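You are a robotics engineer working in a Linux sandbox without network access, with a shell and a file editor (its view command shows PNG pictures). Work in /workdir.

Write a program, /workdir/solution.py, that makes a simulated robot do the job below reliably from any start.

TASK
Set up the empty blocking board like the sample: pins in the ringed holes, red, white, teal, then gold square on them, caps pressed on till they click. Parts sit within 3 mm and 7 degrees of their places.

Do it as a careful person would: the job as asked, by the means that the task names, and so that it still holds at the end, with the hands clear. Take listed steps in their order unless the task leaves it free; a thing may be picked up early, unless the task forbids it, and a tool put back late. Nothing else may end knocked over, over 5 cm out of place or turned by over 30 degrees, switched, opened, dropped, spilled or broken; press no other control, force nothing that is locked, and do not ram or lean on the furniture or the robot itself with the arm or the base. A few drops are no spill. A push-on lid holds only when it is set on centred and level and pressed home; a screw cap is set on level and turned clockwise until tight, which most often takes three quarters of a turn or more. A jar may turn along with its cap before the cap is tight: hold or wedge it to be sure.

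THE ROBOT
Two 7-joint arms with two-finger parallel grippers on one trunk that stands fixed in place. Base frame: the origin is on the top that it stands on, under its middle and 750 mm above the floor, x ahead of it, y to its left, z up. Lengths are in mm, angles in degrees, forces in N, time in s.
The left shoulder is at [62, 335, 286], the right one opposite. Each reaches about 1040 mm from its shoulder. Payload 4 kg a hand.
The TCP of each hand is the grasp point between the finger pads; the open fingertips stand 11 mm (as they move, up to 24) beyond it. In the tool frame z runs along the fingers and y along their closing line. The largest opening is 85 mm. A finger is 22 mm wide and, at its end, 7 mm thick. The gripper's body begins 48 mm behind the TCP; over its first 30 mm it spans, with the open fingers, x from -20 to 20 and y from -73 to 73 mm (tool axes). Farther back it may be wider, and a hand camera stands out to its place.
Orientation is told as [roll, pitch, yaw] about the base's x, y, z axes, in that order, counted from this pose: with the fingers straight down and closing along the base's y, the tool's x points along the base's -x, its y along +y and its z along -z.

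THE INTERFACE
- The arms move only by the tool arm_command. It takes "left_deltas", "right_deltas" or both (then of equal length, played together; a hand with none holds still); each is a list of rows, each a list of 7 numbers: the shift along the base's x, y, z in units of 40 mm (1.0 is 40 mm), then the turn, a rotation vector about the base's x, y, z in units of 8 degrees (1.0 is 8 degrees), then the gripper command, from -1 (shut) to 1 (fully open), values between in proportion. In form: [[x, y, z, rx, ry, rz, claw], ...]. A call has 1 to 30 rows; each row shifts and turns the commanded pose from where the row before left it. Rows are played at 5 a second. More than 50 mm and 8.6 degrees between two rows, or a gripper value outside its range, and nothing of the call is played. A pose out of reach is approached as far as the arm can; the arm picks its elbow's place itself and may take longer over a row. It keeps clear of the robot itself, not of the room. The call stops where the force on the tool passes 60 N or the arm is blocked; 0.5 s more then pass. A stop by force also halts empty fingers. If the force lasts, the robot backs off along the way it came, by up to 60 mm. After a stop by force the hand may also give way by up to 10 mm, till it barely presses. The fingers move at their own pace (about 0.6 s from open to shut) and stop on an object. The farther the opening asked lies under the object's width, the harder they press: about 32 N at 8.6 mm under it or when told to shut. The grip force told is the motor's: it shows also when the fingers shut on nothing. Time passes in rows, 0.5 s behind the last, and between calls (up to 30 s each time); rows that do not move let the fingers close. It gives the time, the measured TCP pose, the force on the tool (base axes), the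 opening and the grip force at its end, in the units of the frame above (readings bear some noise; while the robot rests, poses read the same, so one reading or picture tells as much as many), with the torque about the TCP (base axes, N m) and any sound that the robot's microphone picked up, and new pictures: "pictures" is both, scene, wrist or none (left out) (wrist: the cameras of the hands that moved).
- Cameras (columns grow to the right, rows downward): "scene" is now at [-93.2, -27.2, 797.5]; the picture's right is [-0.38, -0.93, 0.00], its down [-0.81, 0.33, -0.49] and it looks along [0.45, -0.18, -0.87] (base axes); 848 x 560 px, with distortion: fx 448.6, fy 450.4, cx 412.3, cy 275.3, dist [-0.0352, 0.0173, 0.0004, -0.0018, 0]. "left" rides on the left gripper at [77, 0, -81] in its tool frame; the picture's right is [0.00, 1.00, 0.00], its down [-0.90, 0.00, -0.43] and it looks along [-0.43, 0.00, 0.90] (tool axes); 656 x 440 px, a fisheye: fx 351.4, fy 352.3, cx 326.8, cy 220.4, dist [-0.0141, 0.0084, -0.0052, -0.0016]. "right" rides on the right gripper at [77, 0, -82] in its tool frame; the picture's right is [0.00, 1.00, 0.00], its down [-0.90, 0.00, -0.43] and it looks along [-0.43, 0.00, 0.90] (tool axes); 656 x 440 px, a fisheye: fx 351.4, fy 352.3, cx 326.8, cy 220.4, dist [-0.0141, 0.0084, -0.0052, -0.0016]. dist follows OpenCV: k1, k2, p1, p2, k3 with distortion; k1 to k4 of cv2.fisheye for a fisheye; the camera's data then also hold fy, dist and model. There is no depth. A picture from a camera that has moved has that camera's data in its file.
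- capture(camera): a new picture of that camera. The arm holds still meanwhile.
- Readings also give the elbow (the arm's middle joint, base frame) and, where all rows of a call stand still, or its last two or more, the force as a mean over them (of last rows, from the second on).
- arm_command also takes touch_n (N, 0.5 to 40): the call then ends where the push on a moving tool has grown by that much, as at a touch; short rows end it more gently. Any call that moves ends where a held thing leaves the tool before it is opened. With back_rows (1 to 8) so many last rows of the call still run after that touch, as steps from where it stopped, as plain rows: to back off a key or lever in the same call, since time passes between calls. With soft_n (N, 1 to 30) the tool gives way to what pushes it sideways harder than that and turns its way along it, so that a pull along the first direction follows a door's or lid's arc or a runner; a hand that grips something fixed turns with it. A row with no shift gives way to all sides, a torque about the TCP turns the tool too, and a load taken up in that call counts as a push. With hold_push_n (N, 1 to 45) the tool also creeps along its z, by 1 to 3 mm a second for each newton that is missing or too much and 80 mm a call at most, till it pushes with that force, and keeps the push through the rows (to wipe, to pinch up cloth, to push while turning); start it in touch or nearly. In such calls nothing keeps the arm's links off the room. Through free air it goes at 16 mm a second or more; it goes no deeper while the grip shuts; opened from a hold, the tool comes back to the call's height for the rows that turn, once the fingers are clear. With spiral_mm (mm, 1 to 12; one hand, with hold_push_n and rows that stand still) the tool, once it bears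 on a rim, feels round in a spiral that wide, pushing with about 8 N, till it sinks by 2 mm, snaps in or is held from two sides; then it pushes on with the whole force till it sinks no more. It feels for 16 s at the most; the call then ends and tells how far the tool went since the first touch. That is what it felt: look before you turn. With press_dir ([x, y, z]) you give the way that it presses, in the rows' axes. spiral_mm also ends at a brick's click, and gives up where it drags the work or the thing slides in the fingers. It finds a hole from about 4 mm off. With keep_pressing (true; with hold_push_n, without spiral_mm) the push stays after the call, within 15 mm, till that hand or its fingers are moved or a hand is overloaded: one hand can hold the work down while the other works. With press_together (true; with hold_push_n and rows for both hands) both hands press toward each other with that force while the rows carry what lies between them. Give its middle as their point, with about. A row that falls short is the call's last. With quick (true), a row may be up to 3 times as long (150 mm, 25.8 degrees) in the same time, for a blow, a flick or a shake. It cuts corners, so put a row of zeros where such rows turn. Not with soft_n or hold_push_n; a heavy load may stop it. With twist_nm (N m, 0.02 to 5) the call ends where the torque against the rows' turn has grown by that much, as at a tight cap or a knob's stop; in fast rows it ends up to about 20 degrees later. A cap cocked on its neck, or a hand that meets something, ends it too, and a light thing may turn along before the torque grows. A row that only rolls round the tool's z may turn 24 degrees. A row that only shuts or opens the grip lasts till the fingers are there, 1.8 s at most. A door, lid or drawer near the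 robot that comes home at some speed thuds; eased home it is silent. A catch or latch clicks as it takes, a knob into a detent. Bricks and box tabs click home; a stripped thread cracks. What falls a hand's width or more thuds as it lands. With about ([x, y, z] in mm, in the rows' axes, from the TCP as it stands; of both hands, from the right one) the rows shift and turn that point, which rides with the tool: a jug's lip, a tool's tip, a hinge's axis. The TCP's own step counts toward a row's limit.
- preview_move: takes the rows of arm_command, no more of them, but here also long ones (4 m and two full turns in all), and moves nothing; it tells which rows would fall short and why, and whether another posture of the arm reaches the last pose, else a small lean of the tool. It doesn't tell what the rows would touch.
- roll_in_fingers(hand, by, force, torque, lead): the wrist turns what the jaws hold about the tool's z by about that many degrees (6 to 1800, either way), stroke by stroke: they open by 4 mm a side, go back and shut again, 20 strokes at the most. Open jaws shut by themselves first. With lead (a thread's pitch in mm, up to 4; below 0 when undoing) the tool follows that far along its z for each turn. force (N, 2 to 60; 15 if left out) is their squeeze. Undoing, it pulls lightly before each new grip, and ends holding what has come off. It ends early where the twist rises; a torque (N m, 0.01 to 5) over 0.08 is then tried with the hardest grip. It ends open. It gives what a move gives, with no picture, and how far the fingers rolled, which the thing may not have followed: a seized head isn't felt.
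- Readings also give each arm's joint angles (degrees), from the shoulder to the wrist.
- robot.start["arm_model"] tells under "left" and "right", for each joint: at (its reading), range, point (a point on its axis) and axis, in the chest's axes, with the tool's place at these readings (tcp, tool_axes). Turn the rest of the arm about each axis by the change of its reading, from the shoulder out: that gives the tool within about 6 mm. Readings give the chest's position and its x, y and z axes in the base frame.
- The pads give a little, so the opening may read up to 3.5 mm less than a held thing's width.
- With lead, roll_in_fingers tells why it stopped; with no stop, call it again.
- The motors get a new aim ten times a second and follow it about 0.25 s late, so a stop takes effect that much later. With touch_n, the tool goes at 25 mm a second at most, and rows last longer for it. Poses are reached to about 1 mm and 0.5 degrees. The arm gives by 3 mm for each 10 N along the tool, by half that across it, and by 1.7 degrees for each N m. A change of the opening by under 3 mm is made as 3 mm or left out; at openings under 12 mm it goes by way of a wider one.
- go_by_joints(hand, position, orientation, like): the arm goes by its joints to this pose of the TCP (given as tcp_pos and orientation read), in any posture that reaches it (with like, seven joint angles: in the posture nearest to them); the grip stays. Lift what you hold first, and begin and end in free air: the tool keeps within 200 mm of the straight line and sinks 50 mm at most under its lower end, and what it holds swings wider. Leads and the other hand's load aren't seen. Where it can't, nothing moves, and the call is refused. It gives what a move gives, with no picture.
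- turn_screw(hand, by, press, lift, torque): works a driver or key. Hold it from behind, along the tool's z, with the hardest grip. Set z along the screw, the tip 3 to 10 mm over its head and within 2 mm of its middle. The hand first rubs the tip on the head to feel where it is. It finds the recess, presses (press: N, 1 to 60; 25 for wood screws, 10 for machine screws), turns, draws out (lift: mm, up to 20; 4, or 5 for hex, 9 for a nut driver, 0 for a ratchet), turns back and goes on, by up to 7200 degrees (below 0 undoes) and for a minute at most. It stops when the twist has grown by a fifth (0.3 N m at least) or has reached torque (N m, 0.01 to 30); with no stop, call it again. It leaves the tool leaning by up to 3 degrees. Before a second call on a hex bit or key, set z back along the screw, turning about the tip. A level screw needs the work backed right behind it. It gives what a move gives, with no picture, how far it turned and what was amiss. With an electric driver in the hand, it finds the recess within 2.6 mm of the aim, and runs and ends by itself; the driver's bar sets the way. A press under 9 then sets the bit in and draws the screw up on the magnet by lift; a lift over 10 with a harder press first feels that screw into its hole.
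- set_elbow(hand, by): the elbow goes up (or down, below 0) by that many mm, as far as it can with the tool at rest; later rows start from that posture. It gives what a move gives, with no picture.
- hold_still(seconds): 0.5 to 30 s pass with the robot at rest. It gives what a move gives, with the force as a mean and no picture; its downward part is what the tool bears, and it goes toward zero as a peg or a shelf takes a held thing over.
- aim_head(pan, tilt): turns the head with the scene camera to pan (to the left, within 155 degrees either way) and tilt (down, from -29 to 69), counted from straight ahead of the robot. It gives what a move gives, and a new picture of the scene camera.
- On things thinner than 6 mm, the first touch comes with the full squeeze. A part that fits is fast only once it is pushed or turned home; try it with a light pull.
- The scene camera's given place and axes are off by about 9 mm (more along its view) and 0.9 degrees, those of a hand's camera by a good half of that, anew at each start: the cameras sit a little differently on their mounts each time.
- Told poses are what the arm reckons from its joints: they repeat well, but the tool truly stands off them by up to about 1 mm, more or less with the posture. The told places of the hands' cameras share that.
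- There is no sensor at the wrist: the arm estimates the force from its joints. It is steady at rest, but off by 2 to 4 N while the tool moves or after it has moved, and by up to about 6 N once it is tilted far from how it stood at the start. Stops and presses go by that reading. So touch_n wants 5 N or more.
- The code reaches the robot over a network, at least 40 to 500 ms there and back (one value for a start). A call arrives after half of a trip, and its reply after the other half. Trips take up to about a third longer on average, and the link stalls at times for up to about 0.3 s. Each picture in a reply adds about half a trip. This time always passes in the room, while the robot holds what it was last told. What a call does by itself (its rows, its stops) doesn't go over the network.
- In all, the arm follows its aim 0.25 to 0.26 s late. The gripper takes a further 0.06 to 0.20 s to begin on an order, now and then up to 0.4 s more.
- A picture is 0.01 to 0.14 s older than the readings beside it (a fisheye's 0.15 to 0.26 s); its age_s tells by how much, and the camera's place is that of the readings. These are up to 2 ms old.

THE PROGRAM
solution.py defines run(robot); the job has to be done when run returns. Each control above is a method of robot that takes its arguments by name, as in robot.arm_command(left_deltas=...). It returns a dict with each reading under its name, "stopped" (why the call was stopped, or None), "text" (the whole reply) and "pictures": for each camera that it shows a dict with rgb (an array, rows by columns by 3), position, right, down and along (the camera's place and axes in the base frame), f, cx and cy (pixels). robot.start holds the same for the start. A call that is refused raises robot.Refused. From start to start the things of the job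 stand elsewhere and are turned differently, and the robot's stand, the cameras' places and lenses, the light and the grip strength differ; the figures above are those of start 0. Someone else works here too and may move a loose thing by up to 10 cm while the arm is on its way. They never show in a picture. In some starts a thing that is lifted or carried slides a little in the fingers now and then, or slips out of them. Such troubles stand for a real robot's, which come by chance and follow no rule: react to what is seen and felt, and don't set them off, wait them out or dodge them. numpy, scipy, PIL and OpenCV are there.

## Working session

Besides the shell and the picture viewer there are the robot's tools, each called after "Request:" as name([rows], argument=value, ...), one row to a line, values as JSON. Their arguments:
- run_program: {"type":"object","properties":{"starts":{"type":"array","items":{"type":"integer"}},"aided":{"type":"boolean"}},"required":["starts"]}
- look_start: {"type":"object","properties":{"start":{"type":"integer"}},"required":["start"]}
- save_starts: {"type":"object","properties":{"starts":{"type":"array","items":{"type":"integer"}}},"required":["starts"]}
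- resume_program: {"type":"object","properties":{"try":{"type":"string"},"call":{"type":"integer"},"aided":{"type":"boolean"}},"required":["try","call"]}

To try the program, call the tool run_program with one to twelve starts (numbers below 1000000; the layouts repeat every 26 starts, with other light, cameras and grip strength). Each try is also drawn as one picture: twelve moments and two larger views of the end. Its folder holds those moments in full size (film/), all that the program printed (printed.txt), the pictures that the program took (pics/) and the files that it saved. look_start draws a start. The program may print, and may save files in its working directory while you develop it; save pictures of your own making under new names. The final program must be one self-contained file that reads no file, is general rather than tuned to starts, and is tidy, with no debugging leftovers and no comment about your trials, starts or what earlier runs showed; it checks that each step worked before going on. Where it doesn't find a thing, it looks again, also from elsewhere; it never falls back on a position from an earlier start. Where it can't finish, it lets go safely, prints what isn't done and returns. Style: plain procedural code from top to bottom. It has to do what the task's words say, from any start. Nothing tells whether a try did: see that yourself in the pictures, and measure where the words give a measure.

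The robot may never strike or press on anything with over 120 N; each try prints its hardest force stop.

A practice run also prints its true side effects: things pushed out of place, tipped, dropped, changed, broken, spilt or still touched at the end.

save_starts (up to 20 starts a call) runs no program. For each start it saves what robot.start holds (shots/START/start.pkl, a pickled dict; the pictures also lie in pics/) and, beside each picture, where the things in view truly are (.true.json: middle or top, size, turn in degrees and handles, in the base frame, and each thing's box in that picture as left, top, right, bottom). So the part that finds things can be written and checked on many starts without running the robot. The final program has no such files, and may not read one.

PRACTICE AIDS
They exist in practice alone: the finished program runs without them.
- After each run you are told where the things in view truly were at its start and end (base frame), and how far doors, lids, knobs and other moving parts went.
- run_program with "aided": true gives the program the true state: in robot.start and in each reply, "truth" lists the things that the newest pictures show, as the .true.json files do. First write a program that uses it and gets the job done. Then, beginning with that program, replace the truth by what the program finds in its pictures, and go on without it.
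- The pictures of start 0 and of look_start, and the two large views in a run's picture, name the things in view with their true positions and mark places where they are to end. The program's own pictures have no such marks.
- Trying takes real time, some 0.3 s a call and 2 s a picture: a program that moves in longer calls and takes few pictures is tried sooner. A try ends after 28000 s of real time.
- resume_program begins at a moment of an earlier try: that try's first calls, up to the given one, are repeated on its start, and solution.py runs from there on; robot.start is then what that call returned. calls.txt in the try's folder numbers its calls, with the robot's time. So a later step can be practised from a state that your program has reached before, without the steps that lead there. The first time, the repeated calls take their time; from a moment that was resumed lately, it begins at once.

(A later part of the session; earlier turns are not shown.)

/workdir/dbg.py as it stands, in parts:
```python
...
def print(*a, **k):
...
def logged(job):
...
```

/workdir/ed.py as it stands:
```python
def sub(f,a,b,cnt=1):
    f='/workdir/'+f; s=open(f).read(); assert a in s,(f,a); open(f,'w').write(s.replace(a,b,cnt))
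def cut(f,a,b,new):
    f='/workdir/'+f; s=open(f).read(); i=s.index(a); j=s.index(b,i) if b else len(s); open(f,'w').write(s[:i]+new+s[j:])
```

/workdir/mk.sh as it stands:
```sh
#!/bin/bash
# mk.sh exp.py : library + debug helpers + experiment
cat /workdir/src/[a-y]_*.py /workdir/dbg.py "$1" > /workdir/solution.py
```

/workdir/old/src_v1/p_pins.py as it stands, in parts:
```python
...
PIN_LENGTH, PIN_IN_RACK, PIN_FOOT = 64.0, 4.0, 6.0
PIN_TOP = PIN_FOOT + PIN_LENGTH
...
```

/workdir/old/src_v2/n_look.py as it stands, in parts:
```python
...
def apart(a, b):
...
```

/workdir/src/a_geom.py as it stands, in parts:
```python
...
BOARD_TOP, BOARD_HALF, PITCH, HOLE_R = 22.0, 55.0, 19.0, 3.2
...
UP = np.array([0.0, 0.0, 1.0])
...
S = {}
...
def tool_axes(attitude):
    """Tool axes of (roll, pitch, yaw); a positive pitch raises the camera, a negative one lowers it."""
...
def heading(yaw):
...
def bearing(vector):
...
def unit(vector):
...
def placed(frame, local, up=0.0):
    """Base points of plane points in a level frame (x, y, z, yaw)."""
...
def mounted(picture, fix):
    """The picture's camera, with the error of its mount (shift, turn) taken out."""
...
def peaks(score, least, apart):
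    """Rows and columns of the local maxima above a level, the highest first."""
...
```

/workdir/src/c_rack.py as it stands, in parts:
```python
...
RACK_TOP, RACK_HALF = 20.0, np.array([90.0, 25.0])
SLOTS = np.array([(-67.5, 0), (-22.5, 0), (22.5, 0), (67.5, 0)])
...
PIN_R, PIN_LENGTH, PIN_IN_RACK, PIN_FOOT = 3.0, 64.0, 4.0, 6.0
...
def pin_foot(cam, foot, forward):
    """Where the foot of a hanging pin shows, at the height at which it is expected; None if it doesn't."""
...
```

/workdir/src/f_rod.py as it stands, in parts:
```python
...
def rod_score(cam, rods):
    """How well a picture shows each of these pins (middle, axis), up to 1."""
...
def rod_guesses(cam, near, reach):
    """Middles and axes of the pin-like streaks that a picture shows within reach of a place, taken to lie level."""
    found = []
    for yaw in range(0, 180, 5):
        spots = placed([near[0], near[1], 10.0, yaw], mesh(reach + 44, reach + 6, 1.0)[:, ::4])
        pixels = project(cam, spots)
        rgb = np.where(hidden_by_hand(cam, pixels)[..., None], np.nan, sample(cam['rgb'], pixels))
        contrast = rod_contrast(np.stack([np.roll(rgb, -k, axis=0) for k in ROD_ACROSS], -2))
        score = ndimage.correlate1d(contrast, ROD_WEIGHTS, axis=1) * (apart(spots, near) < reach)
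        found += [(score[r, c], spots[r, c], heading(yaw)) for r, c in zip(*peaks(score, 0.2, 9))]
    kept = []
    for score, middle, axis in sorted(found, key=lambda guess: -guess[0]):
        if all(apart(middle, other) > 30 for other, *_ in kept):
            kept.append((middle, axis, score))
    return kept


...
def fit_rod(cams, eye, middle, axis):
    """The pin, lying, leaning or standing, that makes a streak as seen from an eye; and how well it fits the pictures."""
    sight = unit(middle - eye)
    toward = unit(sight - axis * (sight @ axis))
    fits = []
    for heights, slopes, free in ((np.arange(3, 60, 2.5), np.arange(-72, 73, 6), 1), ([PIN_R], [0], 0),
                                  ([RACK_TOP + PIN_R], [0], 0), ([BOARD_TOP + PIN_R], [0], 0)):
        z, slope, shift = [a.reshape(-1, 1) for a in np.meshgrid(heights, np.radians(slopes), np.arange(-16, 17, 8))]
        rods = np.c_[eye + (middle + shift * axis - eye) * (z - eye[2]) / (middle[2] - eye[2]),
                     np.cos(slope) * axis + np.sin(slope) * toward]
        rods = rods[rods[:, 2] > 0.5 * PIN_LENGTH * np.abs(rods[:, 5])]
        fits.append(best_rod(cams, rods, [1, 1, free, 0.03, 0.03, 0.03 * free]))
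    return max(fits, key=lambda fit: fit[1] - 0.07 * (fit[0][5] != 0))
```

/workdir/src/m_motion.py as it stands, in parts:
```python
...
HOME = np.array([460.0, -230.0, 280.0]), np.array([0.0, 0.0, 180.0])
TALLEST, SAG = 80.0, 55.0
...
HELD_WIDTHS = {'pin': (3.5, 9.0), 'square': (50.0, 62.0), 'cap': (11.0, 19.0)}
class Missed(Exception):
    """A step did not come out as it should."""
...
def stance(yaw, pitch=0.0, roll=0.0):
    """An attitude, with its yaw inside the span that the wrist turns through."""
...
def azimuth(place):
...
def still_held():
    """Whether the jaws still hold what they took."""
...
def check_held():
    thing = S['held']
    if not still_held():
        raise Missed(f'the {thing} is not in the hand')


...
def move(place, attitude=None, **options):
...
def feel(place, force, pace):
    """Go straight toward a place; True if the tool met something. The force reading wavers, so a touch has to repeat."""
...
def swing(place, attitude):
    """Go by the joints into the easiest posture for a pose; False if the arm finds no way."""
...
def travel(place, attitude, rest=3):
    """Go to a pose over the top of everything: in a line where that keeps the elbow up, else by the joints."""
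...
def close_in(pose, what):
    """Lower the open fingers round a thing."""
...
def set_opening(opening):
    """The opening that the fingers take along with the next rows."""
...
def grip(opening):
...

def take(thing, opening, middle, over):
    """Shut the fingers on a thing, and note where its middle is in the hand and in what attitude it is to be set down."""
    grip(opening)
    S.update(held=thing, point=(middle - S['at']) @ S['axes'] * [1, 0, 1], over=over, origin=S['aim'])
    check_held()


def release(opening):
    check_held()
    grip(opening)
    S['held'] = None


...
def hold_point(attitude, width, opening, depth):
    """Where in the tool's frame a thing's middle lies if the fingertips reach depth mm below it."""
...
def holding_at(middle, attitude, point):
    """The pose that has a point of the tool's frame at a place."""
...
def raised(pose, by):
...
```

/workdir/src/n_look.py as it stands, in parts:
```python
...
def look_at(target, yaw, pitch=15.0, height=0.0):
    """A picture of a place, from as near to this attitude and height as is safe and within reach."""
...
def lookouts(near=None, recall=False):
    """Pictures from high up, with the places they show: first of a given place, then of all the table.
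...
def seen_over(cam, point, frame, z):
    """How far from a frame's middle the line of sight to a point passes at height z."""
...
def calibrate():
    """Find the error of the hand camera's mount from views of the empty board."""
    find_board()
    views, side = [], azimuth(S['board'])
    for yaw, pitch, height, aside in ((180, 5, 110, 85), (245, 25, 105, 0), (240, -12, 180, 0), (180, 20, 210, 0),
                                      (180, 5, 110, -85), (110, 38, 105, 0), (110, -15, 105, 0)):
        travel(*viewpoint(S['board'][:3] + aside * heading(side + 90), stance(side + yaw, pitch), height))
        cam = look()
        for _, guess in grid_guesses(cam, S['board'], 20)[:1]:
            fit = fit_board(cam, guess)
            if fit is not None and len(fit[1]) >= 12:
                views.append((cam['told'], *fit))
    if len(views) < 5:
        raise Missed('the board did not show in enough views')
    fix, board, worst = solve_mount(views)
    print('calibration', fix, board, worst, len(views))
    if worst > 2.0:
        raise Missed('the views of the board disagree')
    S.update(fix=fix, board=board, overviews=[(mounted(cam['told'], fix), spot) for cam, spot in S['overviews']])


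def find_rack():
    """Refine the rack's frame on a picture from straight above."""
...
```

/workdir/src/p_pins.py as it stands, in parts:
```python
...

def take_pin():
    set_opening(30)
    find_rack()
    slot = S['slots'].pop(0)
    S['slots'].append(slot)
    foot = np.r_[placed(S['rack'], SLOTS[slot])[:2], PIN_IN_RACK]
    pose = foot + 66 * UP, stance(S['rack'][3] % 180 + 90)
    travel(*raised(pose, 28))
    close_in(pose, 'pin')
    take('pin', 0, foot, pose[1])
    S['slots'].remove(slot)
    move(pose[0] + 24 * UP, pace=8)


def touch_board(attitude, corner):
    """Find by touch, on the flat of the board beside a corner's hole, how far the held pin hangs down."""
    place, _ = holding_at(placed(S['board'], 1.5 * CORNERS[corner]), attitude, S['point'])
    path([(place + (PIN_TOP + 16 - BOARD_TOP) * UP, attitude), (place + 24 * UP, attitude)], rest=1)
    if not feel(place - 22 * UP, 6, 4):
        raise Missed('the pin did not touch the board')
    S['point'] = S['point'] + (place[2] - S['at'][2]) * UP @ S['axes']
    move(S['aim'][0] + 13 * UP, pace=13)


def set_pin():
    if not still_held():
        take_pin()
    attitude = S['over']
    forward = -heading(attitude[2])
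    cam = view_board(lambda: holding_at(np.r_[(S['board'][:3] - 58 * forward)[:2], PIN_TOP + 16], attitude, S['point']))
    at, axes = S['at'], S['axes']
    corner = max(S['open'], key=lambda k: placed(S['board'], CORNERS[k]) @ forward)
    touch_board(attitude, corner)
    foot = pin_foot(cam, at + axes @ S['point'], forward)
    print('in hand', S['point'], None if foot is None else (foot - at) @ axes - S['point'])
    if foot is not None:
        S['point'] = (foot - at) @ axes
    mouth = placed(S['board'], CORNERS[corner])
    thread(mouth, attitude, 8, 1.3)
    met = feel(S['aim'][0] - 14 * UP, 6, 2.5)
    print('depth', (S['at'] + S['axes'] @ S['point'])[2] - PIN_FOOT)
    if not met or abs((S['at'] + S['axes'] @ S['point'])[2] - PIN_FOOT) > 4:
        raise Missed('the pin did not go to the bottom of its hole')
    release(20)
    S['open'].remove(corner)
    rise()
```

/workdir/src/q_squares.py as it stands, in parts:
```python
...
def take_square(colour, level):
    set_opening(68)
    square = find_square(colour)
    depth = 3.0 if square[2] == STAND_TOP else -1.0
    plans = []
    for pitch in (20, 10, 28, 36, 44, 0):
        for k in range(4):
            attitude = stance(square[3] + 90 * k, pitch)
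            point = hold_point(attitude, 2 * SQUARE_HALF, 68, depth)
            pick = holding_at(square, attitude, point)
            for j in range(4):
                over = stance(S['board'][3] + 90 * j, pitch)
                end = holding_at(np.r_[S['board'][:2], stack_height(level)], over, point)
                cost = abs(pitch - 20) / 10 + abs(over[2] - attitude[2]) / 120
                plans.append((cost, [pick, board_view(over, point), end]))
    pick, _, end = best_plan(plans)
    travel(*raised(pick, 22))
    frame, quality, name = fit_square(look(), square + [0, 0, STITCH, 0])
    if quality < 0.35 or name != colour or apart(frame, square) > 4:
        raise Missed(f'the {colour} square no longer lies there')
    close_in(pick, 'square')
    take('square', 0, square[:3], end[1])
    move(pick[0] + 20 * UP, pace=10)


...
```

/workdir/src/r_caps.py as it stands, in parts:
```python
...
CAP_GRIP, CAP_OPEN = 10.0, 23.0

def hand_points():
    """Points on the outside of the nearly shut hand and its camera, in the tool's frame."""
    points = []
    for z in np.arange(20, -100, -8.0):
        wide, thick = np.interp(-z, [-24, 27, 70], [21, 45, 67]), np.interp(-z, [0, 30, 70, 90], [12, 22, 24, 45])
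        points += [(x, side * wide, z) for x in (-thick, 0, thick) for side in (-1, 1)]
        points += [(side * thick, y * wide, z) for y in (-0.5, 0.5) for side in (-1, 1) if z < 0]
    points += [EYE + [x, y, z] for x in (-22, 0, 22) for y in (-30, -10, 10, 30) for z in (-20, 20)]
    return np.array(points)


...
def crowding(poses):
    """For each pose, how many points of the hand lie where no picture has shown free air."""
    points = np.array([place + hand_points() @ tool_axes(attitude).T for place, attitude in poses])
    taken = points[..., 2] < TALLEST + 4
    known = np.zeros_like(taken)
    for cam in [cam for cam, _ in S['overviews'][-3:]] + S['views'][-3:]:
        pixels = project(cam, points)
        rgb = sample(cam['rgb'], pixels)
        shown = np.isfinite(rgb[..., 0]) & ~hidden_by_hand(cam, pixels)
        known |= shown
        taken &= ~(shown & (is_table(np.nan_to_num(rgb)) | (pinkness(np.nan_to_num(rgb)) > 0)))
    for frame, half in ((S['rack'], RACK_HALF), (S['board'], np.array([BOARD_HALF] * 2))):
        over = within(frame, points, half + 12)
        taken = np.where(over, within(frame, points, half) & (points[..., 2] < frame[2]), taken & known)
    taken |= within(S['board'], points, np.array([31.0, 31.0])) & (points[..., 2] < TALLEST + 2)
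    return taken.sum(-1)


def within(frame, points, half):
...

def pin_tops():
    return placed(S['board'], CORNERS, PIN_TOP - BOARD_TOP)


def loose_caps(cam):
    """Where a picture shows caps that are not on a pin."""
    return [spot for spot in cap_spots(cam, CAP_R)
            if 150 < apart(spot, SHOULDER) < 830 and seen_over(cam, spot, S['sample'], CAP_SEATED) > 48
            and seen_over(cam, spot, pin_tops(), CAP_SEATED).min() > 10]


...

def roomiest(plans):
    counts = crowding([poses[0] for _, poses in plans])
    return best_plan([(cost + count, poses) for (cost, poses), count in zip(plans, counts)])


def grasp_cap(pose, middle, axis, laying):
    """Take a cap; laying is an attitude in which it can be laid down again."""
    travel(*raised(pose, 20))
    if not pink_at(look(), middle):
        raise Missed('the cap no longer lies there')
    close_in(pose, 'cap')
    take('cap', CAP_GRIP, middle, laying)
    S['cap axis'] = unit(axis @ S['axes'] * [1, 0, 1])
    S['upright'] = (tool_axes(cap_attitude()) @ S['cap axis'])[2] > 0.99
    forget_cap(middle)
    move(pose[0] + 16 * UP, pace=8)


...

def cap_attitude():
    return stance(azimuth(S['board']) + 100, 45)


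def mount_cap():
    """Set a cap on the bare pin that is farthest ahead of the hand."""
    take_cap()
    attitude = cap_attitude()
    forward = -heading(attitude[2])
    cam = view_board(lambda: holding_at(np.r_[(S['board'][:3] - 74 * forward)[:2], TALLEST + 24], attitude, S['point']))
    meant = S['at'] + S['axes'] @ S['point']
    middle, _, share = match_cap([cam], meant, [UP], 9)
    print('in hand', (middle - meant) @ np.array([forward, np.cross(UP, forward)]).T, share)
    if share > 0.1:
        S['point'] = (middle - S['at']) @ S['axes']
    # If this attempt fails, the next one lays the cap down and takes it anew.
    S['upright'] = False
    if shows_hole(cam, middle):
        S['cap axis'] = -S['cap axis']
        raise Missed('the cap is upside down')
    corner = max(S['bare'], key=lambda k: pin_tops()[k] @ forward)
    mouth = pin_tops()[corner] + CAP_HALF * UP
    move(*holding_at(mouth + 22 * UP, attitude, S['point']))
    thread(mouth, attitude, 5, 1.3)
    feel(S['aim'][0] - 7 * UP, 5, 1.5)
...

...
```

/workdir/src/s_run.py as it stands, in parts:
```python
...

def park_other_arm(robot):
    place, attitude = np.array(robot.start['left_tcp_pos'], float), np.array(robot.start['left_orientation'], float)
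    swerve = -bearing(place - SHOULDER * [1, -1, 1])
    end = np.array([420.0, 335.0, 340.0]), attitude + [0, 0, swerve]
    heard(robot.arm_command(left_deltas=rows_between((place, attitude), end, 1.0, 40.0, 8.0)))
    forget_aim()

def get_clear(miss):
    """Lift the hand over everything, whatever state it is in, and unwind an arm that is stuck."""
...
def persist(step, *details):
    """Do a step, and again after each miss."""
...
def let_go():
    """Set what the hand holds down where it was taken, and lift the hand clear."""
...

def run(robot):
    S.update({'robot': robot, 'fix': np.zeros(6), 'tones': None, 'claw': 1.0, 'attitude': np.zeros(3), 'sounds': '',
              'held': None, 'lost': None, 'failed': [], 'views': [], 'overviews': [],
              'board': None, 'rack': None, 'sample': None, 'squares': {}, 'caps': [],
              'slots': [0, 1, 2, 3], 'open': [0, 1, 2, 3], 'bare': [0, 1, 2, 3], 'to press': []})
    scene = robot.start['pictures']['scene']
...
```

```bash
cd /workdir && mkdir -p old/src_v5 && cp src/* old/src_v5/ && cat > p1.py <<'E'
from ed import *
sub('src/f_rod.py',"""for other, *_ in kept):
            kept.append((middle, axis, score))
    return kept""","""for other, _ in kept):
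            kept.append((middle, axis))
    return kept""")
sub('src/f_rod.py',"for score, middle, axis in sorted","for _, middle, axis in sorted")
sub('src/f_rod.py',"peaks(score, 0.2, 9)","peaks(score, 0.3, 9)")
sub('src/f_rod.py',"""    for heights, slopes, free in ((np.arange(3, 60, 2.5), np.arange(-72, 73, 6), 1), ([PIN_R], [0], 0),
                                  ([RACK_TOP + PIN_R], [0], 0), ([BOARD_TOP + PIN_R], [0], 0)):
""","""    for heights, slopes, free in ((np.arange(3, 60, 2.5), np.arange(-78, 79, 6), 1), ([PIN_R], [0], 0),
                                  ([(RACK_TOP + BOARD_TOP) / 2 + PIN_R], [0], 0)):
""")
# crowding and friends move to their own file
s=open('src/r_caps.py').read()
i=s.index('def hand_points'); j=s.index('def pin_tops'); block=s[i:j]; s=s[:i]+s[j:]
i=s.index('def pin_tops'); j=s.index('def loose_caps'); tops=s[i:j]; s=s[:i]+s[j:]
i=s.index('def roomiest'); j=s.index('def grasp_cap'); room=s[i:j]; s=s[:i]+s[j:]
s=s.replace("S['cap axis']","S['axis']")
open('src/r_caps.py','w').write(s)
open('src/o_room.py','w').write("\n\n# -------------------------------------------------------- room for the hand\n\n"+tops+'''def standing_pins():
    """The tops of the pins that are set, and of those that wait in the rack."""
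    done = [k for k in range(4) if k not in S['open']]
    return np.vstack([pin_tops()[done], placed(S['rack'], SLOTS[len(done) + 1:], PIN_TOP - RACK_TOP)])


'''+block+room.rstrip()+'\n')
sub('src/o_room.py',"""    taken |= within(S['board'], points, np.array([31.0, 31.0])) & (points[..., 2] < TALLEST + 2)
""","""    for top in standing_pins():
        taken |= (apart(points, top) < 17) & (points[..., 2] < TALLEST + 2)
""")
sub('src/m_motion.py','''def take(thing, opening, middle, over):
    """Shut the fingers on a thing, and note where its middle is in the hand and in what attitude it is to be set down."""
    grip(opening)
    S.update(held=thing, point=(middle - S['at']) @ S['axes'] * [1, 0, 1], over=over, origin=S['aim'])
    check_held()
''','''def take(thing, opening, point, axis, over):
    """Shut the fingers on a thing. Note a point and an axis of it in the hand, and the attitude for setting it down."""
    grip(opening)
    if not HELD_WIDTHS[thing][0] < S['width'] < HELD_WIDTHS[thing][1]:
        raise Missed(f'the fingers did not get hold of the {thing}')
    S.update(held=thing, point=(point - S['at']) @ S['axes'] * [1, 0, 1], axis=unit(axis @ S['axes'] * [1, 0, 1]),
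             over=over, origin=S['aim'])


def hangs_upright(attitude):
    return (tool_axes(attitude) @ S['axis'])[2] > 0.99
''')
sub('src/q_squares.py',"take('square', 0, square[:3], end[1])","take('square', 0, square[:3], UP, end[1])")
sub('src/r_caps.py',"""    take('cap', CAP_GRIP, middle, laying)
    S['axis'] = unit(axis @ S['axes'] * [1, 0, 1])
    S['upright'] = (tool_axes(cap_attitude()) @ S['axis'])[2] > 0.99
""","""    take('cap', CAP_GRIP, middle, axis, laying)
    S['upright'] = hangs_upright(slant_attitude())
""")
cut('src/r_caps.py','def cap_attitude','def mount_cap','')
sub('src/r_caps.py','cap_attitude()','slant_attitude()',9)
sub('src/n_look.py',"""    S.update(fix=fix, board=board, overviews=[(mounted(cam['told'], fix), spot) for cam, spot in S['overviews']])
""","""    S.update(fix=fix, board=board, overviews=[(mounted(cam['told'], fix), spot) for cam, spot in S['overviews']])
    S['first views'] = [mounted(view[0], fix) for view in views] + [cam for cam, _ in S['overviews']]
""")
sub('src/s_run.py',"'slots': [0, 1, 2, 3], ","")
cut('src/p_pins.py','def take_pin','def touch_board','''PIN_OPEN = 26.0
RACK_EDGES = (((-76, -25), -90), ((-90, 0), 180), ((-76, 25), 90))    # at the end that is emptied first; ways out


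def slant_attitude():
    """The attitude over the board in which a thing hangs upright that was taken slantwise as it lay."""
    return stance(azimuth(S['board']) + 100, 45)


def take_from_rack():
    """Take the next pin out of the rack; False if its hole is empty."""
    set_opening(30)
    find_rack()
    foot = np.r_[placed(S['rack'], SLOTS[4 - len(S['open'])])[:2], PIN_IN_RACK]
    pose = foot + 66 * UP, stance(S['rack'][3] % 180 + 90)
    travel(*raised(pose, 28))
    close_in(pose, 'pin')
    grip(0)
    if S['width'] < 2:
        return False
    take('pin', 0, foot, UP, pose[1])
    S['upright'] = True
    move(pose[0] + 24 * UP, pace=8)
    return True


def find_loose_pin():
    """The middle and the axis of a pin that shows where the first pictures showed none."""
    examined = []
    for cam, spot in lookouts(S['lost']):
        for middle, axis in rod_guesses(cam, spot, 170)[:4]:
            if any(apart(middle, other) < 15 for other in examined):
                continue
            examined.append(middle)
            if seen_over(cam, middle, standing_pins(), 45).min() < 12:
                continue
            if fit_rod(S['first views'], cam['eye'], middle, axis)[1] > 0.7:
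                continue
            cams = [look_at(middle, bearing(axis) + side, -5.0) for side in (90, 270)] + [cam]
            rod, quality = fit_rod(cams, cam['eye'], middle, axis)
            before = max(rod_score(old, rod[None])[0] for old in S['first views'])
            print('rod', middle, rod, quality, before)
            if quality > max(0.45, before + 0.25) and (abs(rod[5]) < 0.9 or apart(rod, standing_pins()).min() > 8):
                S['views'] += cams
                return rod[:3], rod[3:] * (1 if rod[5] >= 0 else -1)
    raise Missed('the pin was not found')


def pin_pose(middle, attitude, depth=PIN_R):
    return holding_at(middle, attitude, hold_point(attitude, 2 * PIN_R, PIN_OPEN, depth))


def get_round_pin(pose):
    """Lower the open fingers round a pin until they are just off what it lies on."""
    set_opening(PIN_OPEN)
    travel(*raised(pose, 25))
    if feel(pose[0] - 4 * UP, 6, 3):
        if S['at'][2] > pose[0][2] + 4:
            S['failed'].append(pose)
            raise Missed('the fingers did not get round the pin')
        move(S['aim'][0] + 0.7 * UP, rest=1)


def take_loose_pin(middle, axis):
    """Take a lying, leaning or standing pin so that it can be laid down level."""
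    slope = np.degrees(np.arcsin(axis[2]))
    yaws = [bearing(axis)] if slope < 86 else range(0, 360, 30)
    plans = []
    for yaw, sign in [(yaw, sign) for yaw in yaws for sign in (1, -1)]:
        for pitch in range(-45, 46, 5):
            for along in (0, 8, -8, 16, -16):
                if abs(pitch + sign * slope) < 46:
                    attitude = stance(yaw + 90 - 90 * sign, pitch)
                    pose = pin_pose(middle + (along + 14 * axis[2]) * axis, attitude, PIN_R + 4 * axis[2])
                    cost = abs(pitch + sign * slope) / 6 + abs(pitch) / 20 + abs(along) / 8
                    plans.append((cost, [pose, raised(pose, 60)]))
    pose, _ = roomiest(plans)
    get_round_pin(pose)
    rising = axis @ heading(pose[1][2]) >= 0 if slope < 86 else pose[1][1] < 0
    take('pin', 0, middle, axis, stance(0, pose[1][1] + (slope if rising else -slope)))
    S['upright'] = False
    move(S['aim'][0] + 20 * UP, pace=7)


def lay_pin(middle, yaws):
    """Lay the held pin on the rack."""
    end, = roomiest([(0.0, [holding_at(middle, stance(yaw, S['over'][1]), S['point'])]) for yaw in yaws])
    travel(*raised(end, 20))
    feel(end[0] - 8 * UP, 6, 2.5)
    if S['at'][2] > end[0][2] + 12:
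        raise Missed('the pin did not get down to the rack')
    release(14)
    S['lost'] = middle
    move(S['aim'][0] + 25 * UP, pace=9)


def feel_end(middle, way):
    """Pinch a lying pin nearer and nearer to one end. Gives the pin's middle, and whether that end tapers."""
    pose, = roomiest([(0.0, [pin_pose(middle, stance(way + flip))]) for flip in (0, 180)])
    get_round_pin(pose)
    start, widths = S['aim'][0], []
    for reach in [11, *np.arange(25, 62, 2.5)]:
        move(start + reach * heading(way), pace=8, rest=1)
        grip(0)
        widths.append(S['width'])
        grip(14)
        if widths[-1] < 2:
            break
    print('widths', widths)
    if widths[-1] >= 2 or len(widths) < 4:
        raise Missed('the end of the pin was not felt')
    shift = reach - 11 - 1.0 - PIN_LENGTH / 2
    move(start + shift * heading(way), pace=10, rest=1)
    return middle + shift * heading(way), sum(2 < width < widths[0] - 0.5 for width in widths) >= 2


def stand_pin_up():
    """Get the pin that is held crosswise to hang tip up: it is laid with its tip over the rack's edge and taken there."""
    find_rack()
    edges = [(placed(S['rack'], spot, PIN_R), S['rack'][3] + way) for spot, way in RACK_EDGES]
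    poses = [pin_pose(edge + 9.5 * heading(way), stance(way + 180, -45), 7.5) for edge, way in edges]
    pose, = roomiest([(0.0, [pose]) for pose in poses])
    edge, way = edges[[other is pose for other in poses].index(True)]
    out = heading(way)
    lay_pin(edge - 24 * out, (way, way + 180))
    middle, tapers = feel_end(edge - 24 * out, way)
    take('pin', 0, middle, out, stance(0))
    move(S['aim'][0] + 20 * UP, pace=7)
    lay_pin(edge - 10 * out, [S['aim'][1][2] + (0 if tapers else 180)])
    set_opening(PIN_OPEN)
    travel(*raised(pose, 22))
    close_in(pose, 'pin')
    take('pin', 0, edge - (10 + PIN_LENGTH / 2) * out, out, slant_attitude())
    S['upright'] = True
    move(pose[0] + 20 * UP, pace=7)


''')
sub('src/p_pins.py',"""    if not still_held():
        take_pin()
""","""    if not still_held() and not take_from_rack():
        take_loose_pin(*find_loose_pin())
    if not S['upright']:
        stand_pin_up()
""")
sub('src/p_pins.py',"foot = pin_foot(cam, at + axes @ S['point'], forward)","foot = None if attitude[1] else pin_foot(cam, at + axes @ S['point'], forward)")
E
python3 p1.py && python3 -c "
from dev import *
print('ok')" && grep -n "hangs_upright\|S\['upright'\]" src/*
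```

```text
ok
src/m_motion.py:299:def hangs_upright(attitude):
src/p_pins.py:26:    S['upright'] = True
src/p_pins.py:85:    S['upright'] = False
src/p_pins.py:138:    S['upright'] = True
src/p_pins.py:155:    if not S['upright']:
src/r_caps.py:85:    S['upright'] = hangs_upright(slant_attitude())
src/r_caps.py:146:        if S['upright']:
src/r_caps.py:160:    if not S['upright']:
src/r_caps.py:176:    S['upright'] = False
```

```bash
cd /workdir && cat > p1.py <<'E'
from ed import *
sub('src/m_motion.py',"def take(thing, opening, point, axis, over):","def take(thing, opening, point, axis, over=None):")
cut('src/p_pins.py',"    slope = np.degrees(np.arcsin(axis[2]))","    S['upright'] = False","""    plans = []
    for yaw in bearing(axis) + np.arange(0, 360, 180 if axis[2] < 0.997 else 30):
        for pitch in range(-45, 46, 5):
            lean = abs(axis @ tool_axes(stance(yaw, pitch))[:, 2])
            for along in (0, 8, -8, 16, -16) if lean < 0.72 else ():
                pose = pin_pose(middle + (along + 14 * axis[2]) * axis, stance(yaw, pitch), PIN_R + 4 * axis[2])
                plans.append((10 * lean + abs(pitch) / 20 + abs(along) / 8, [pose, raised(pose, 60)]))
    get_round_pin(roomiest(plans)[0])
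    take('pin', 0, middle, axis)
""")
sub('src/p_pins.py',"""    end, = roomiest([(0.0, [holding_at(middle, stance(yaw, S['over'][1]), S['point'])]) for yaw in yaws])""",
"""    pitch = np.degrees(np.arctan(S['axis'][2] / S['axis'][0]))
    end, = roomiest([(0.0, [holding_at(middle, stance(yaw, pitch), S['point'])]) for yaw in yaws])""")
sub('src/p_pins.py',"take('pin', 0, middle, out, stance(0))","take('pin', 0, middle, out)")
cut('src/m_motion.py',"def hangs_upright","def release","")
sub('src/r_caps.py',"hangs_upright(slant_attitude())","(tool_axes(slant_attitude()) @ S['axis'])[2] > 0.99")
sub('src/s_run.py',"""def run(robot):
    S.update(""","""def begin(robot):
    S.update(""")
sub('src/s_run.py',"""    park_other_arm(robot)
    steps""","""    park_other_arm(robot)


def run(robot):
    begin(robot)
    steps""")
E
python3 p1.py && cat > e7.py <<'E'
def job(robot):
    begin(robot); swing(*HOME); persist(calibrate)
    rng = np.random.default_rng(int(abs(robot.start['pictures']['scene']['f']) * 1000))
    try:
        for k in range(4):
            DROPS['pin', robot.count.get('pin', 0) + 1] = int(rng.integers(3, 24))
            persist(set_pin)
    except Missed as m:
        builtins.print('gave up', m); get_clear(m); let_go()
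run = logged(job)
E
./mk.sh e7.py
```

```text
(no output)
```

Request:
run_program(starts=[411,412,413,414,415,416], aided=true)

```text
start 411: the program ran to its end; ended at 2143 s after 912 calls; force stops 0; side effects: none; picture: runs/021_start411/film.png
truly, at the start (base frame, mm): blocking board middle [381.0, -189.0, 11.0], turned -162.0 degrees; blocking pin middle [531.0, -107.0, 36.0], turned 59.0 degrees; blocking pin middle [554.0, -68.0, 36.0], turned 59.0 degrees; blocking pin middle [577.0, -30.0, 36.0], turned 59.0 degrees; blocking pin middle [600.0, 9.0, 36.0], turned 59.0 degrees; granny square middle [188.0, -323.0, 19.0], turned 39.0 degrees; granny square middle [315.0, -338.0, 19.0], turned 39.0 degrees; granny square middle [245.0, -394.0, 19.0], turned 39.0 degrees; granny square middle [259.0, -267.0, 19.0], turned 39.0 degrees; pin cap middle [505.0, -214.0, 7.0], turned -19.0 degrees; pin cap middle [387.0, -397.0, 7.0], turned -98.0 degrees; pin cap middle [444.0, 72.0, 7.0], turned -126.0 degrees; pin cap middle [709.0, -75.0, 7.0], turned 114.0 degrees; rubber stamp middle [382.0, 28.0, 39.0], turned 45.0 degrees; kitchen scale middle [460.0, 219.0, 9.0], turned 45.0 degrees; kitchen scale tare button middle [559.0, 197.0, 19.0], slid to -0.0 (shut 0.0, open 2.0)
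truly, at the end (base frame, mm): blocking board middle [382.0, -188.0, 11.0], turned -161.0 degrees; blocking pin middle [406.0, -199.0, 38.0], turned -21.0 degrees; blocking pin middle [515.0, -107.0, 18.0], turned -119.0 degrees; blocking pin middle [585.0, -32.0, 36.0], turned 66.0 degrees; blocking pin middle [603.0, 9.0, 36.0], turned 66.0 degrees; granny square middle [188.0, -323.0, 19.0], turned 39.0 degrees; granny square middle [315.0, -338.0, 19.0], turned 39.0 degrees; granny square middle [244.0, -394.0, 19.0], turned 39.0 degrees; granny square middle [259.0, -267.0, 19.0], turned 39.0 degrees; pin cap middle [505.0, -214.0, 7.0], turned -19.0 degrees; pin cap middle [387.0, -397.0, 7.0], turned -98.0 degrees; pin cap middle [444.0, 72.0, 7.0], turned -126.0 degrees; pin cap middle [709.0, -75.0, 7.0], turned 114.0 degrees; pin rack middle [576.0, -53.0, 10.0], turned 66.0 degrees; rubber stamp middle [387.0, 33.0, 39.0], turned 41.0 degrees; zero key middle [260.0, -72.0, 25.0], slid to -0.0 (shut 0.0, open 2.0)
truly, parts that move: kitchen scale tare button slides from 0 (shut) to 2 (open) mm: -0 at the start, -0 to -0 on the way, -0 at the end; zero key slides from 0 (shut) to 2 (open) mm: -0 at the start, -0 to -0 on the way, -0 at the end; count key slides from 0 (shut) to 2 (open) mm: -0 at the start, -0 to -0 on the way, -0 at the end; press lever turns from 0 (shut) to 65 (open) degrees: -0 at the start, -0 to -0 on the way, -0 at the end
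injected pin 1 [417.1, -207.0, 112.2]
Trying again: the pin is not in the hand.
Trying again: the fingers did not get hold of the pin.
Trying again: the fingers did not get hold of the pin.
Trying again: the fingers did not get hold of the pin.
Trying again: no way was found to reach the place.
Trying again: the fingers did not get hold of the pin.
injected pin 6 [327.8, -164.8, 151.4]
Trying again: the pin is not in the hand.
Trying again: the pin did not touch the board.
Trying again: the pin did not touch the board.
Trying again: the pin did not touch the board.
Trying again: the pin did not touch the board.
Trying again: the pin did not touch the board.
Trying again: the pin did not touch the board.
gave up the pin did not touch the board
real 4337

start 412: the program ran to its end; ended at 817 s after 421 calls; force stops 0; side effects: count key was pressed out of turn; zero key was pressed out of turn; block pin is still touched; block pin is still touched; picture: runs/021_start412/film.png
truly, at the start (base frame, mm): blocking board middle [396.0, -236.0, 11.0], turned 141.0 degrees; blocking pin middle [506.0, -82.0, 36.0], turned 46.0 degrees; blocking pin middle [537.0, -50.0, 36.0], turned 46.0 degrees; blocking pin middle [568.0, -17.0, 36.0], turned 46.0 degrees; blocking pin middle [599.0, 16.0, 36.0], turned 46.0 degrees; granny square middle [185.0, -381.0, 19.0], turned 64.0 degrees; granny square middle [306.0, -340.0, 19.0], turned 64.0 degrees; granny square middle [266.0, -421.0, 19.0], turned 64.0 degrees; granny square middle [225.0, -300.0, 19.0], turned 64.0 degrees; pin cap middle [470.0, -121.0, 7.0], turned -151.0 degrees; pin cap middle [282.0, -123.0, 7.0], turned 151.0 degrees; pin cap middle [644.0, -96.0, 7.0], turned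 47.0 degrees; pin cap middle [714.0, -6.0, 7.0], turned 69.0 degrees; bead cup middle [368.0, 438.0, 30.0], turned 45.0 degrees; press ram middle [184.0, 453.0, 109.0], slid to -0.0 (shut 0.0, open 24.0); sorting bowl middle [286.0, 336.0, 23.0], turned 45.0 degrees
truly, at the end (base frame, mm): blocking board middle [396.0, -236.0, 11.0], turned 141.0 degrees; blocking pin middle [529.0, -36.0, 149.0], turned 141.0 degrees; blocking pin middle [530.0, -45.0, 161.0], turned 40.0 degrees; blocking pin middle [564.0, -14.0, 36.0], turned 43.0 degrees; blocking pin middle [596.0, 17.0, 36.0], turned 43.0 degrees; granny square middle [185.0, -381.0, 19.0], turned 64.0 degrees; granny square middle [306.0, -340.0, 19.0], turned 64.0 degrees; granny square middle [266.0, -421.0, 19.0], turned 64.0 degrees; granny square middle [225.0, -300.0, 19.0], turned 64.0 degrees; pin cap middle [470.0, -121.0, 7.0], turned -151.0 degrees; pin cap middle [309.0, -175.0, 7.0], turned 98.0 degrees; pin cap middle [644.0, -96.0, 7.0], turned 47.0 degrees; pin cap middle [714.0, -6.0, 7.0], turned 69.0 degrees; pin rack middle [547.0, -29.0, 10.0], turned 43.0 degrees; rubber stamp middle [382.0, 28.0, 39.0], turned 45.0 degrees; kitchen scale tare button middle [559.0, 197.0, 19.0], slid to -0.0 (shut 0.0, open 2.0)
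truly, parts that move: press ram slides from 0 (shut) to 24 (open) mm: -0 at the start, -0 to -0 on the way, -0 at the end; zero key slides from 0 (shut) to 2 (open) mm: -0 at the start, -0 to 1.4 on the way, -0 at the end; count key slides from 0 (shut) to 2 (open) mm: -0 at the start, -0 to 1.5 on the way, -0 at the end; kitchen scale tare button slides from 0 (shut) to 2 (open) mm: -0 at the start, -0 to -0 on the way, -0 at the end; press lever turns from 0 (shut) to 65 (open) degrees: -0 at the start, -0 to -0 on the way, -0 at the end
injected pin 1 [352.6, -195.0, 151.4]
Trying again: the pin is not in the hand.
Trying again: the fingers did not get round the pin.
Trying again: the fingers did not get round the pin.
Trying again: the fingers did not get round the pin.
Trying again: the pin is not in the hand.
Trying again: the pin is not in the hand.
Trying again: the fingers did not get hold of the pin.
gave up the fingers did not get hold of the pin
real 1301

start 413: the program ran to its end; ended at 708 s after 417 calls; force stops 0; side effects: none; picture: runs/021_start413/film.png
truly, at the start (base frame, mm): blocking board middle [415.0, -233.0, 11.0], turned 114.0 degrees; blocking pin middle [466.0, -96.0, 36.0], turned 51.0 degrees; blocking pin middle [494.0, -61.0, 36.0], turned 51.0 degrees; blocking pin middle [523.0, -27.0, 36.0], turned 51.0 degrees; blocking pin middle [551.0, 8.0, 36.0], turned 51.0 degrees; granny square middle [234.0, -349.0, 19.0], turned 39.0 degrees; granny square middle [361.0, -363.0, 19.0], turned 39.0 degrees; granny square middle [290.0, -419.0, 19.0], turned 39.0 degrees; granny square middle [304.0, -293.0, 19.0], turned 39.0 degrees; pin cap middle [642.0, -77.0, 7.0], turned -130.0 degrees;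 pin cap middle [659.0, -24.0, 7.0], turned -139.0 degrees; pin cap middle [516.0, -180.0, 7.0], turned -66.0 degrees; pin cap middle [589.0, -190.0, 7.0], turned 5.0 degrees; drying stand middle [297.0, -356.0, 8.0], turned 39.0 degrees; pin rack middle [509.0, -44.0, 10.0], turned 51.0 degrees; rubber stamp middle [382.0, 28.0, 39.0], turned 45.0 degrees
truly, at the end (base frame, mm): blocking board middle [415.0, -232.0, 11.0], turned 114.0 degrees; blocking pin middle [441.0, -241.0, 38.0], turned -31.0 degrees; blocking pin middle [402.0, -250.0, 25.0], turned 25.0 degrees; blocking pin middle [425.0, -207.0, 38.0], turned 51.0 degrees; blocking pin middle [389.0, -216.0, 25.0], turned 49.0 degrees; granny square middle [234.0, -349.0, 19.0], turned 39.0 degrees; granny square middle [361.0, -363.0, 19.0], turned 39.0 degrees; granny square middle [290.0, -419.0, 19.0], turned 39.0 degrees; granny square middle [304.0, -293.0, 19.0], turned 39.0 degrees; pin cap middle [642.0, -77.0, 7.0], turned -130.0 degrees; pin cap middle [659.0, -24.0, 7.0], turned -139.0 degrees; pin cap middle [528.0, -175.0, 7.0], turned 25.0 degrees; pin cap middle [589.0, -190.0, 7.0], turned 5.0 degrees; drying stand middle [297.0, -356.0, 8.0], turned 39.0 degrees; zero key middle [260.0, -72.0, 25.0], slid to -0.0 (shut 0.0, open 2.0); count key middle [232.0, -100.0, 25.0], slid to -0.0 (shut 0.0, open 2.0)
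truly, parts that move: zero key slides from 0 (shut) to 2 (open) mm: -0 at the start, -0 to -0 on the way, -0 at the end; count key slides from 0 (shut) to 2 (open) mm: -0 at the start, -0 to -0 on the way, -0 at the end; kitchen scale tare button slides from 0 (shut) to 2 (open) mm: -0 at the start, -0 to -0 on the way, -0 at the end
injected pin 1 [454.2, -247.1, 100.5]
Trying again: the arm was stopped on its way.
injected pin 5 [372.1, -193.9, 151.6]
Trying again: the pin is not in the hand.
Trying again: the pin did not go to the bottom of its hole.
injected pin 9 [430.8, -194.8, 101.0]
Trying again: the arm was stopped on its way.
injected pin 10 [378.8, -217.4, 101.1]
Trying again: the arm was stopped on its way.
real 1173

start 414: the program ran to its end; ended at 638 s after 396 calls; force stops 0; side effects: none; picture: runs/021_start414/film.png
truly, at the start (base frame, mm): blocking board middle [407.0, -200.0, 11.0], turned 147.0 degrees; blocking pin middle [446.0, -87.0, 36.0], turned 45.0 degrees; blocking pin middle [478.0, -56.0, 36.0], turned 45.0 degrees; blocking pin middle [510.0, -24.0, 36.0], turned 45.0 degrees; blocking pin middle [542.0, 7.0, 36.0], turned 45.0 degrees; granny square middle [238.0, -319.0, 19.0], turned 26.0 degrees; granny square middle [358.0, -361.0, 19.0], turned 26.0 degrees; granny square middle [277.0, -400.0, 19.0], turned 26.0 degrees; granny square middle [318.0, -280.0, 19.0], turned 26.0 degrees; pin cap middle [529.0, -109.0, 7.0], turned -19.0 degrees; pin cap middle [234.0, -187.0, 7.0], turned 159.0 degrees; pin cap middle [612.0, 5.0, 7.0], turned 8.0 degrees; pin cap middle [304.0, -103.0, 7.0], turned 33.0 degrees; rubber stamp middle [382.0, 28.0, 39.0], turned 45.0 degrees; pin rack middle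 [494.0, -40.0, 10.0], turned 45.0 degrees; drying stand middle [298.0, -340.0, 8.0], turned 26.0 degrees
truly, at the end (base frame, mm): blocking board middle [407.0, -200.0, 11.0], turned 147.0 degrees; blocking pin middle [413.0, -225.0, 38.0], turned 45.0 degrees; blocking pin middle [496.0, -130.0, 15.0], turned 82.0 degrees; blocking pin middle [524.0, -26.0, 36.0], turned 56.0 degrees; blocking pin middle [555.0, 8.0, 36.0], turned 55.0 degrees; granny square middle [238.0, -319.0, 19.0], turned 26.0 degrees; granny square middle [358.0, -361.0, 19.0], turned 26.0 degrees; granny square middle [277.0, -400.0, 19.0], turned 26.0 degrees; granny square middle [318.0, -280.0, 19.0], turned 26.0 degrees; pin cap middle [529.0, -109.0, 7.0], turned -19.0 degrees; pin cap middle [234.0, -187.0, 7.0], turned 159.0 degrees; pin cap middle [612.0, 5.0, 7.0], turned 8.0 degrees; pin cap middle [304.0, -103.0, 7.0], turned 33.0 degrees; pin rack middle [512.0, -44.0, 10.0], turned 51.0 degrees; rubber stamp middle [382.0, 28.0, 39.0], turned 45.0 degrees; zero key middle [260.0, -72.0, 25.0], slid to -0.0 (shut 0.0, open 2.0)
truly, parts that move: zero key slides from 0 (shut) to 2 (open) mm: -0 at the start, -0 to -0 on the way, -0 at the end; count key slides from 0 (shut) to 2 (open) mm: -0 at the start, -0 to -0 on the way, -0 at the end; kitchen scale tare button slides from 0 (shut) to 2 (open) mm: -0 at the start, -0 to -0 on the way, -0 at the end
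injected pin 1 [415.8, -238.4, 101.0]
Trying again: the arm was stopped on its way.
injected pin 2 [394.9, -133.4, 158.0]
Trying again: the pin is not in the hand.
Trying again: the end of the pin was not felt.
Trying again: the end of the pin was not felt.
Trying again: the pin did not touch the board.
Trying again: the pin did not touch the board.
Trying again: the pin did not touch the board.
Trying again: the pin did not touch the board.
gave up the pin did not touch the board
real 1063

start 415: the program ran to its end; ended at 3148 s after 1803 calls; force stops 0; side effects: none; picture: runs/021_start415/film.png
truly, at the start (base frame, mm): blocking board middle [372.0, -162.0, 11.0], turned 55.0 degrees; blocking pin middle [489.0, -116.0, 36.0], turned 31.0 degrees; blocking pin middle [527.0, -92.0, 36.0], turned 31.0 degrees; blocking pin middle [566.0, -69.0, 36.0], turned 31.0 degrees; blocking pin middle [604.0, -46.0, 36.0], turned 31.0 degrees; granny square middle [257.0, -366.0, 19.0], turned 42.0 degrees; granny square middle [384.0, -373.0, 19.0], turned 42.0 degrees; granny square middle [317.0, -433.0, 19.0], turned 42.0 degrees; granny square middle [324.0, -306.0, 19.0], turned 42.0 degrees; pin cap middle [471.0, -227.0, 7.0], turned 77.0 degrees; pin cap middle [250.0, -212.0, 7.0], turned -41.0 degrees; pin cap middle [430.0, -44.0, 7.0], turned -167.0 degrees; pin cap middle [586.0, 72.0, 7.0], turned -32.0 degrees; rubber stamp middle [382.0, 28.0, 39.0], turned 45.0 degrees; zero key middle [260.0, -72.0, 25.0], slid to -0.0 (shut 0.0, open 2.0); index card middle [290.0, 120.0, 0.0], turned 135.0 degrees
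truly, at the end (base frame, mm): blocking board middle [373.0, -163.0, 11.0], turned 56.0 degrees; blocking pin middle [378.0, -189.0, 38.0], turned 31.0 degrees; blocking pin middle [399.0, -158.0, 38.0], turned -84.0 degrees; blocking pin middle [346.0, -167.0, 38.0], turned 51.0 degrees; blocking pin middle [531.0, -73.0, 23.0], turned 19.0 degrees; granny square middle [257.0, -366.0, 19.0], turned 42.0 degrees; granny square middle [384.0, -373.0, 19.0], turned 42.0 degrees; granny square middle [317.0, -433.0, 19.0], turned 42.0 degrees; granny square middle [324.0, -306.0, 19.0], turned 42.0 degrees; pin cap middle [471.0, -227.0, 7.0], turned 77.0 degrees; pin cap middle [250.0, -212.0, 7.0], turned -41.0 degrees; pin cap middle [430.0, -44.0, 7.0], turned -167.0 degrees; pin cap middle [586.0, 72.0, 7.0], turned -32.0 degrees; pin rack middle [606.0, -28.0, 10.0], turned 22.0 degrees; rubber stamp middle [382.0, 28.0, 39.0], turned 45.0 degrees; zero key middle [260.0, -72.0, 25.0], slid to -0.0 (shut 0.0, open 2.0)
truly, parts that move: zero key slides from 0 (shut) to 2 (open) mm: -0 at the start, -0 to -0 on the way, -0 at the end; press ram slides from 0 (shut) to 24 (open) mm: -0 at the start, -0 to -0 on the way, -0 at the end; count key slides from 0 (shut) to 2 (open) mm: -0 at the start, -0 to -0 on the way, -0 at the end; kitchen scale tare button slides from 0 (shut) to 2 (open) mm: -0 at the start, -0 to -0 on the way, -0 at the end
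injected pin 1 [378.8, -202.7, 100.8]
Trying again: the arm was stopped on its way.
injected pin 2 [342.8, -113.2, 152.5]
Trying again: the pin is not in the hand.
Trying again: the end of the pin was not felt.
Trying again: the end of the pin was not felt.
Trying again: the end of the pin was not felt.
Trying again: the end of the pin was not felt.
Trying again: the end of the pin was not felt.
injected pin 11 [379.0, -103.2, 157.6]
Trying again: the pin is not in the hand.
Trying again: the end of the pin was not felt.
Trying again: the end of the pin was not felt.
Trying again: the end of the pin was not felt.
Trying again: the end of the pin was not felt.
Trying again: the fingers did not get hold of the pin.
Trying again: the end of the pin was not felt.
injected pin 21 [357.5, -107.0, 151.4]
Trying again: the pin is not in the hand.
Trying again: the fingers did not get round the pin.
Trying again: the fingers did not get round the pin.
Trying again: the fingers did not get round the pin.
Trying again: the fingers did not get round the pin.
Trying again: the end of the pin was not felt.
Trying again: the end of the pin was not felt.
gave up the end of the pin was not felt
real 6293

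start 416: the program ran to its end; ended at 1082 s after 432 calls; force stops 0; side effects: none; picture: runs/021_start416/film.png
truly, at the start (base frame, mm): blocking board middle [413.0, -201.0, 11.0], turned -132.0 degrees; blocking pin middle [465.0, -52.0, 36.0], turned 13.0 degrees; blocking pin middle [509.0, -42.0, 36.0], turned 13.0 degrees; blocking pin middle [553.0, -31.0, 36.0], turned 13.0 degrees; blocking pin middle [596.0, -21.0, 36.0], turned 13.0 degrees; granny square middle [245.0, -388.0, 19.0], turned 50.0 degrees; granny square middle [372.0, -377.0, 19.0], turned 50.0 degrees; granny square middle [314.0, -446.0, 19.0], turned 50.0 degrees; granny square middle [303.0, -319.0, 19.0], turned 50.0 degrees; pin cap middle [510.0, -177.0, 7.0], turned -140.0 degrees; pin cap middle [272.0, -143.0, 7.0], turned -117.0 degrees; pin cap middle [255.0, -189.0, 7.0], turned 52.0 degrees; pin cap middle [501.0, -289.0, 7.0], turned 95.0 degrees; rubber stamp middle [382.0, 28.0, 39.0], turned 45.0 degrees; zero key middle [260.0, -72.0, 25.0], slid to -0.0 (shut 0.0, open 2.0); count key middle [232.0, -100.0, 25.0], slid to -0.0 (shut 0.0, open 2.0)
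truly, at the end (base frame, mm): blocking board middle [413.0, -201.0, 11.0], turned -132.0 degrees; blocking pin middle [402.0, -145.0, 54.0], turned 13.0 degrees; blocking pin middle [510.0, -41.0, 36.0], turned 13.0 degrees; blocking pin middle [553.0, -31.0, 36.0], turned 13.0 degrees; blocking pin middle [597.0, -21.0, 36.0], turned 13.0 degrees; granny square middle [245.0, -388.0, 19.0], turned 50.0 degrees; granny square middle [372.0, -377.0, 19.0], turned 50.0 degrees; granny square middle [314.0, -446.0, 19.0], turned 50.0 degrees; granny square middle [303.0, -319.0, 19.0], turned 50.0 degrees; pin cap middle [510.0, -177.0, 7.0], turned -140.0 degrees; pin cap middle [272.0, -143.0, 7.0], turned -117.0 degrees; pin cap middle [255.0, -189.0, 7.0], turned 52.0 degrees; pin cap middle [501.0, -289.0, 7.0], turned 95.0 degrees; pin rack middle [531.0, -36.0, 10.0], turned 13.0 degrees; zero key middle [260.0, -72.0, 25.0], slid to -0.0 (shut 0.0, open 2.0); count key middle [232.0, -100.0, 25.0], slid to -0.0 (shut 0.0, open 2.0)
truly, parts that move: zero key slides from 0 (shut) to 2 (open) mm: -0 at the start, -0 to -0 on the way, -0 at the end; count key slides from 0 (shut) to 2 (open) mm: -0 at the start, -0 to -0 on the way, -0 at the end; kitchen scale tare button slides from 0 (shut) to 2 (open) mm: -0 at the start, -0 to -0 on the way, -0 at the end
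injected pin 1 [400.5, -144.3, 152.2]
Trying again: the pin is not in the hand.
Trying again: the fingers did not get hold of the pin.
Trying again: the fingers did not get hold of the pin.
Trying again: the fingers did not get hold of the pin.
Trying again: the fingers did not get hold of the pin.
Trying again: the fingers did not get hold of the pin.
Trying again: the fingers did not get hold of the pin.
gave up the fingers did not get hold of the pin
real 1595
```

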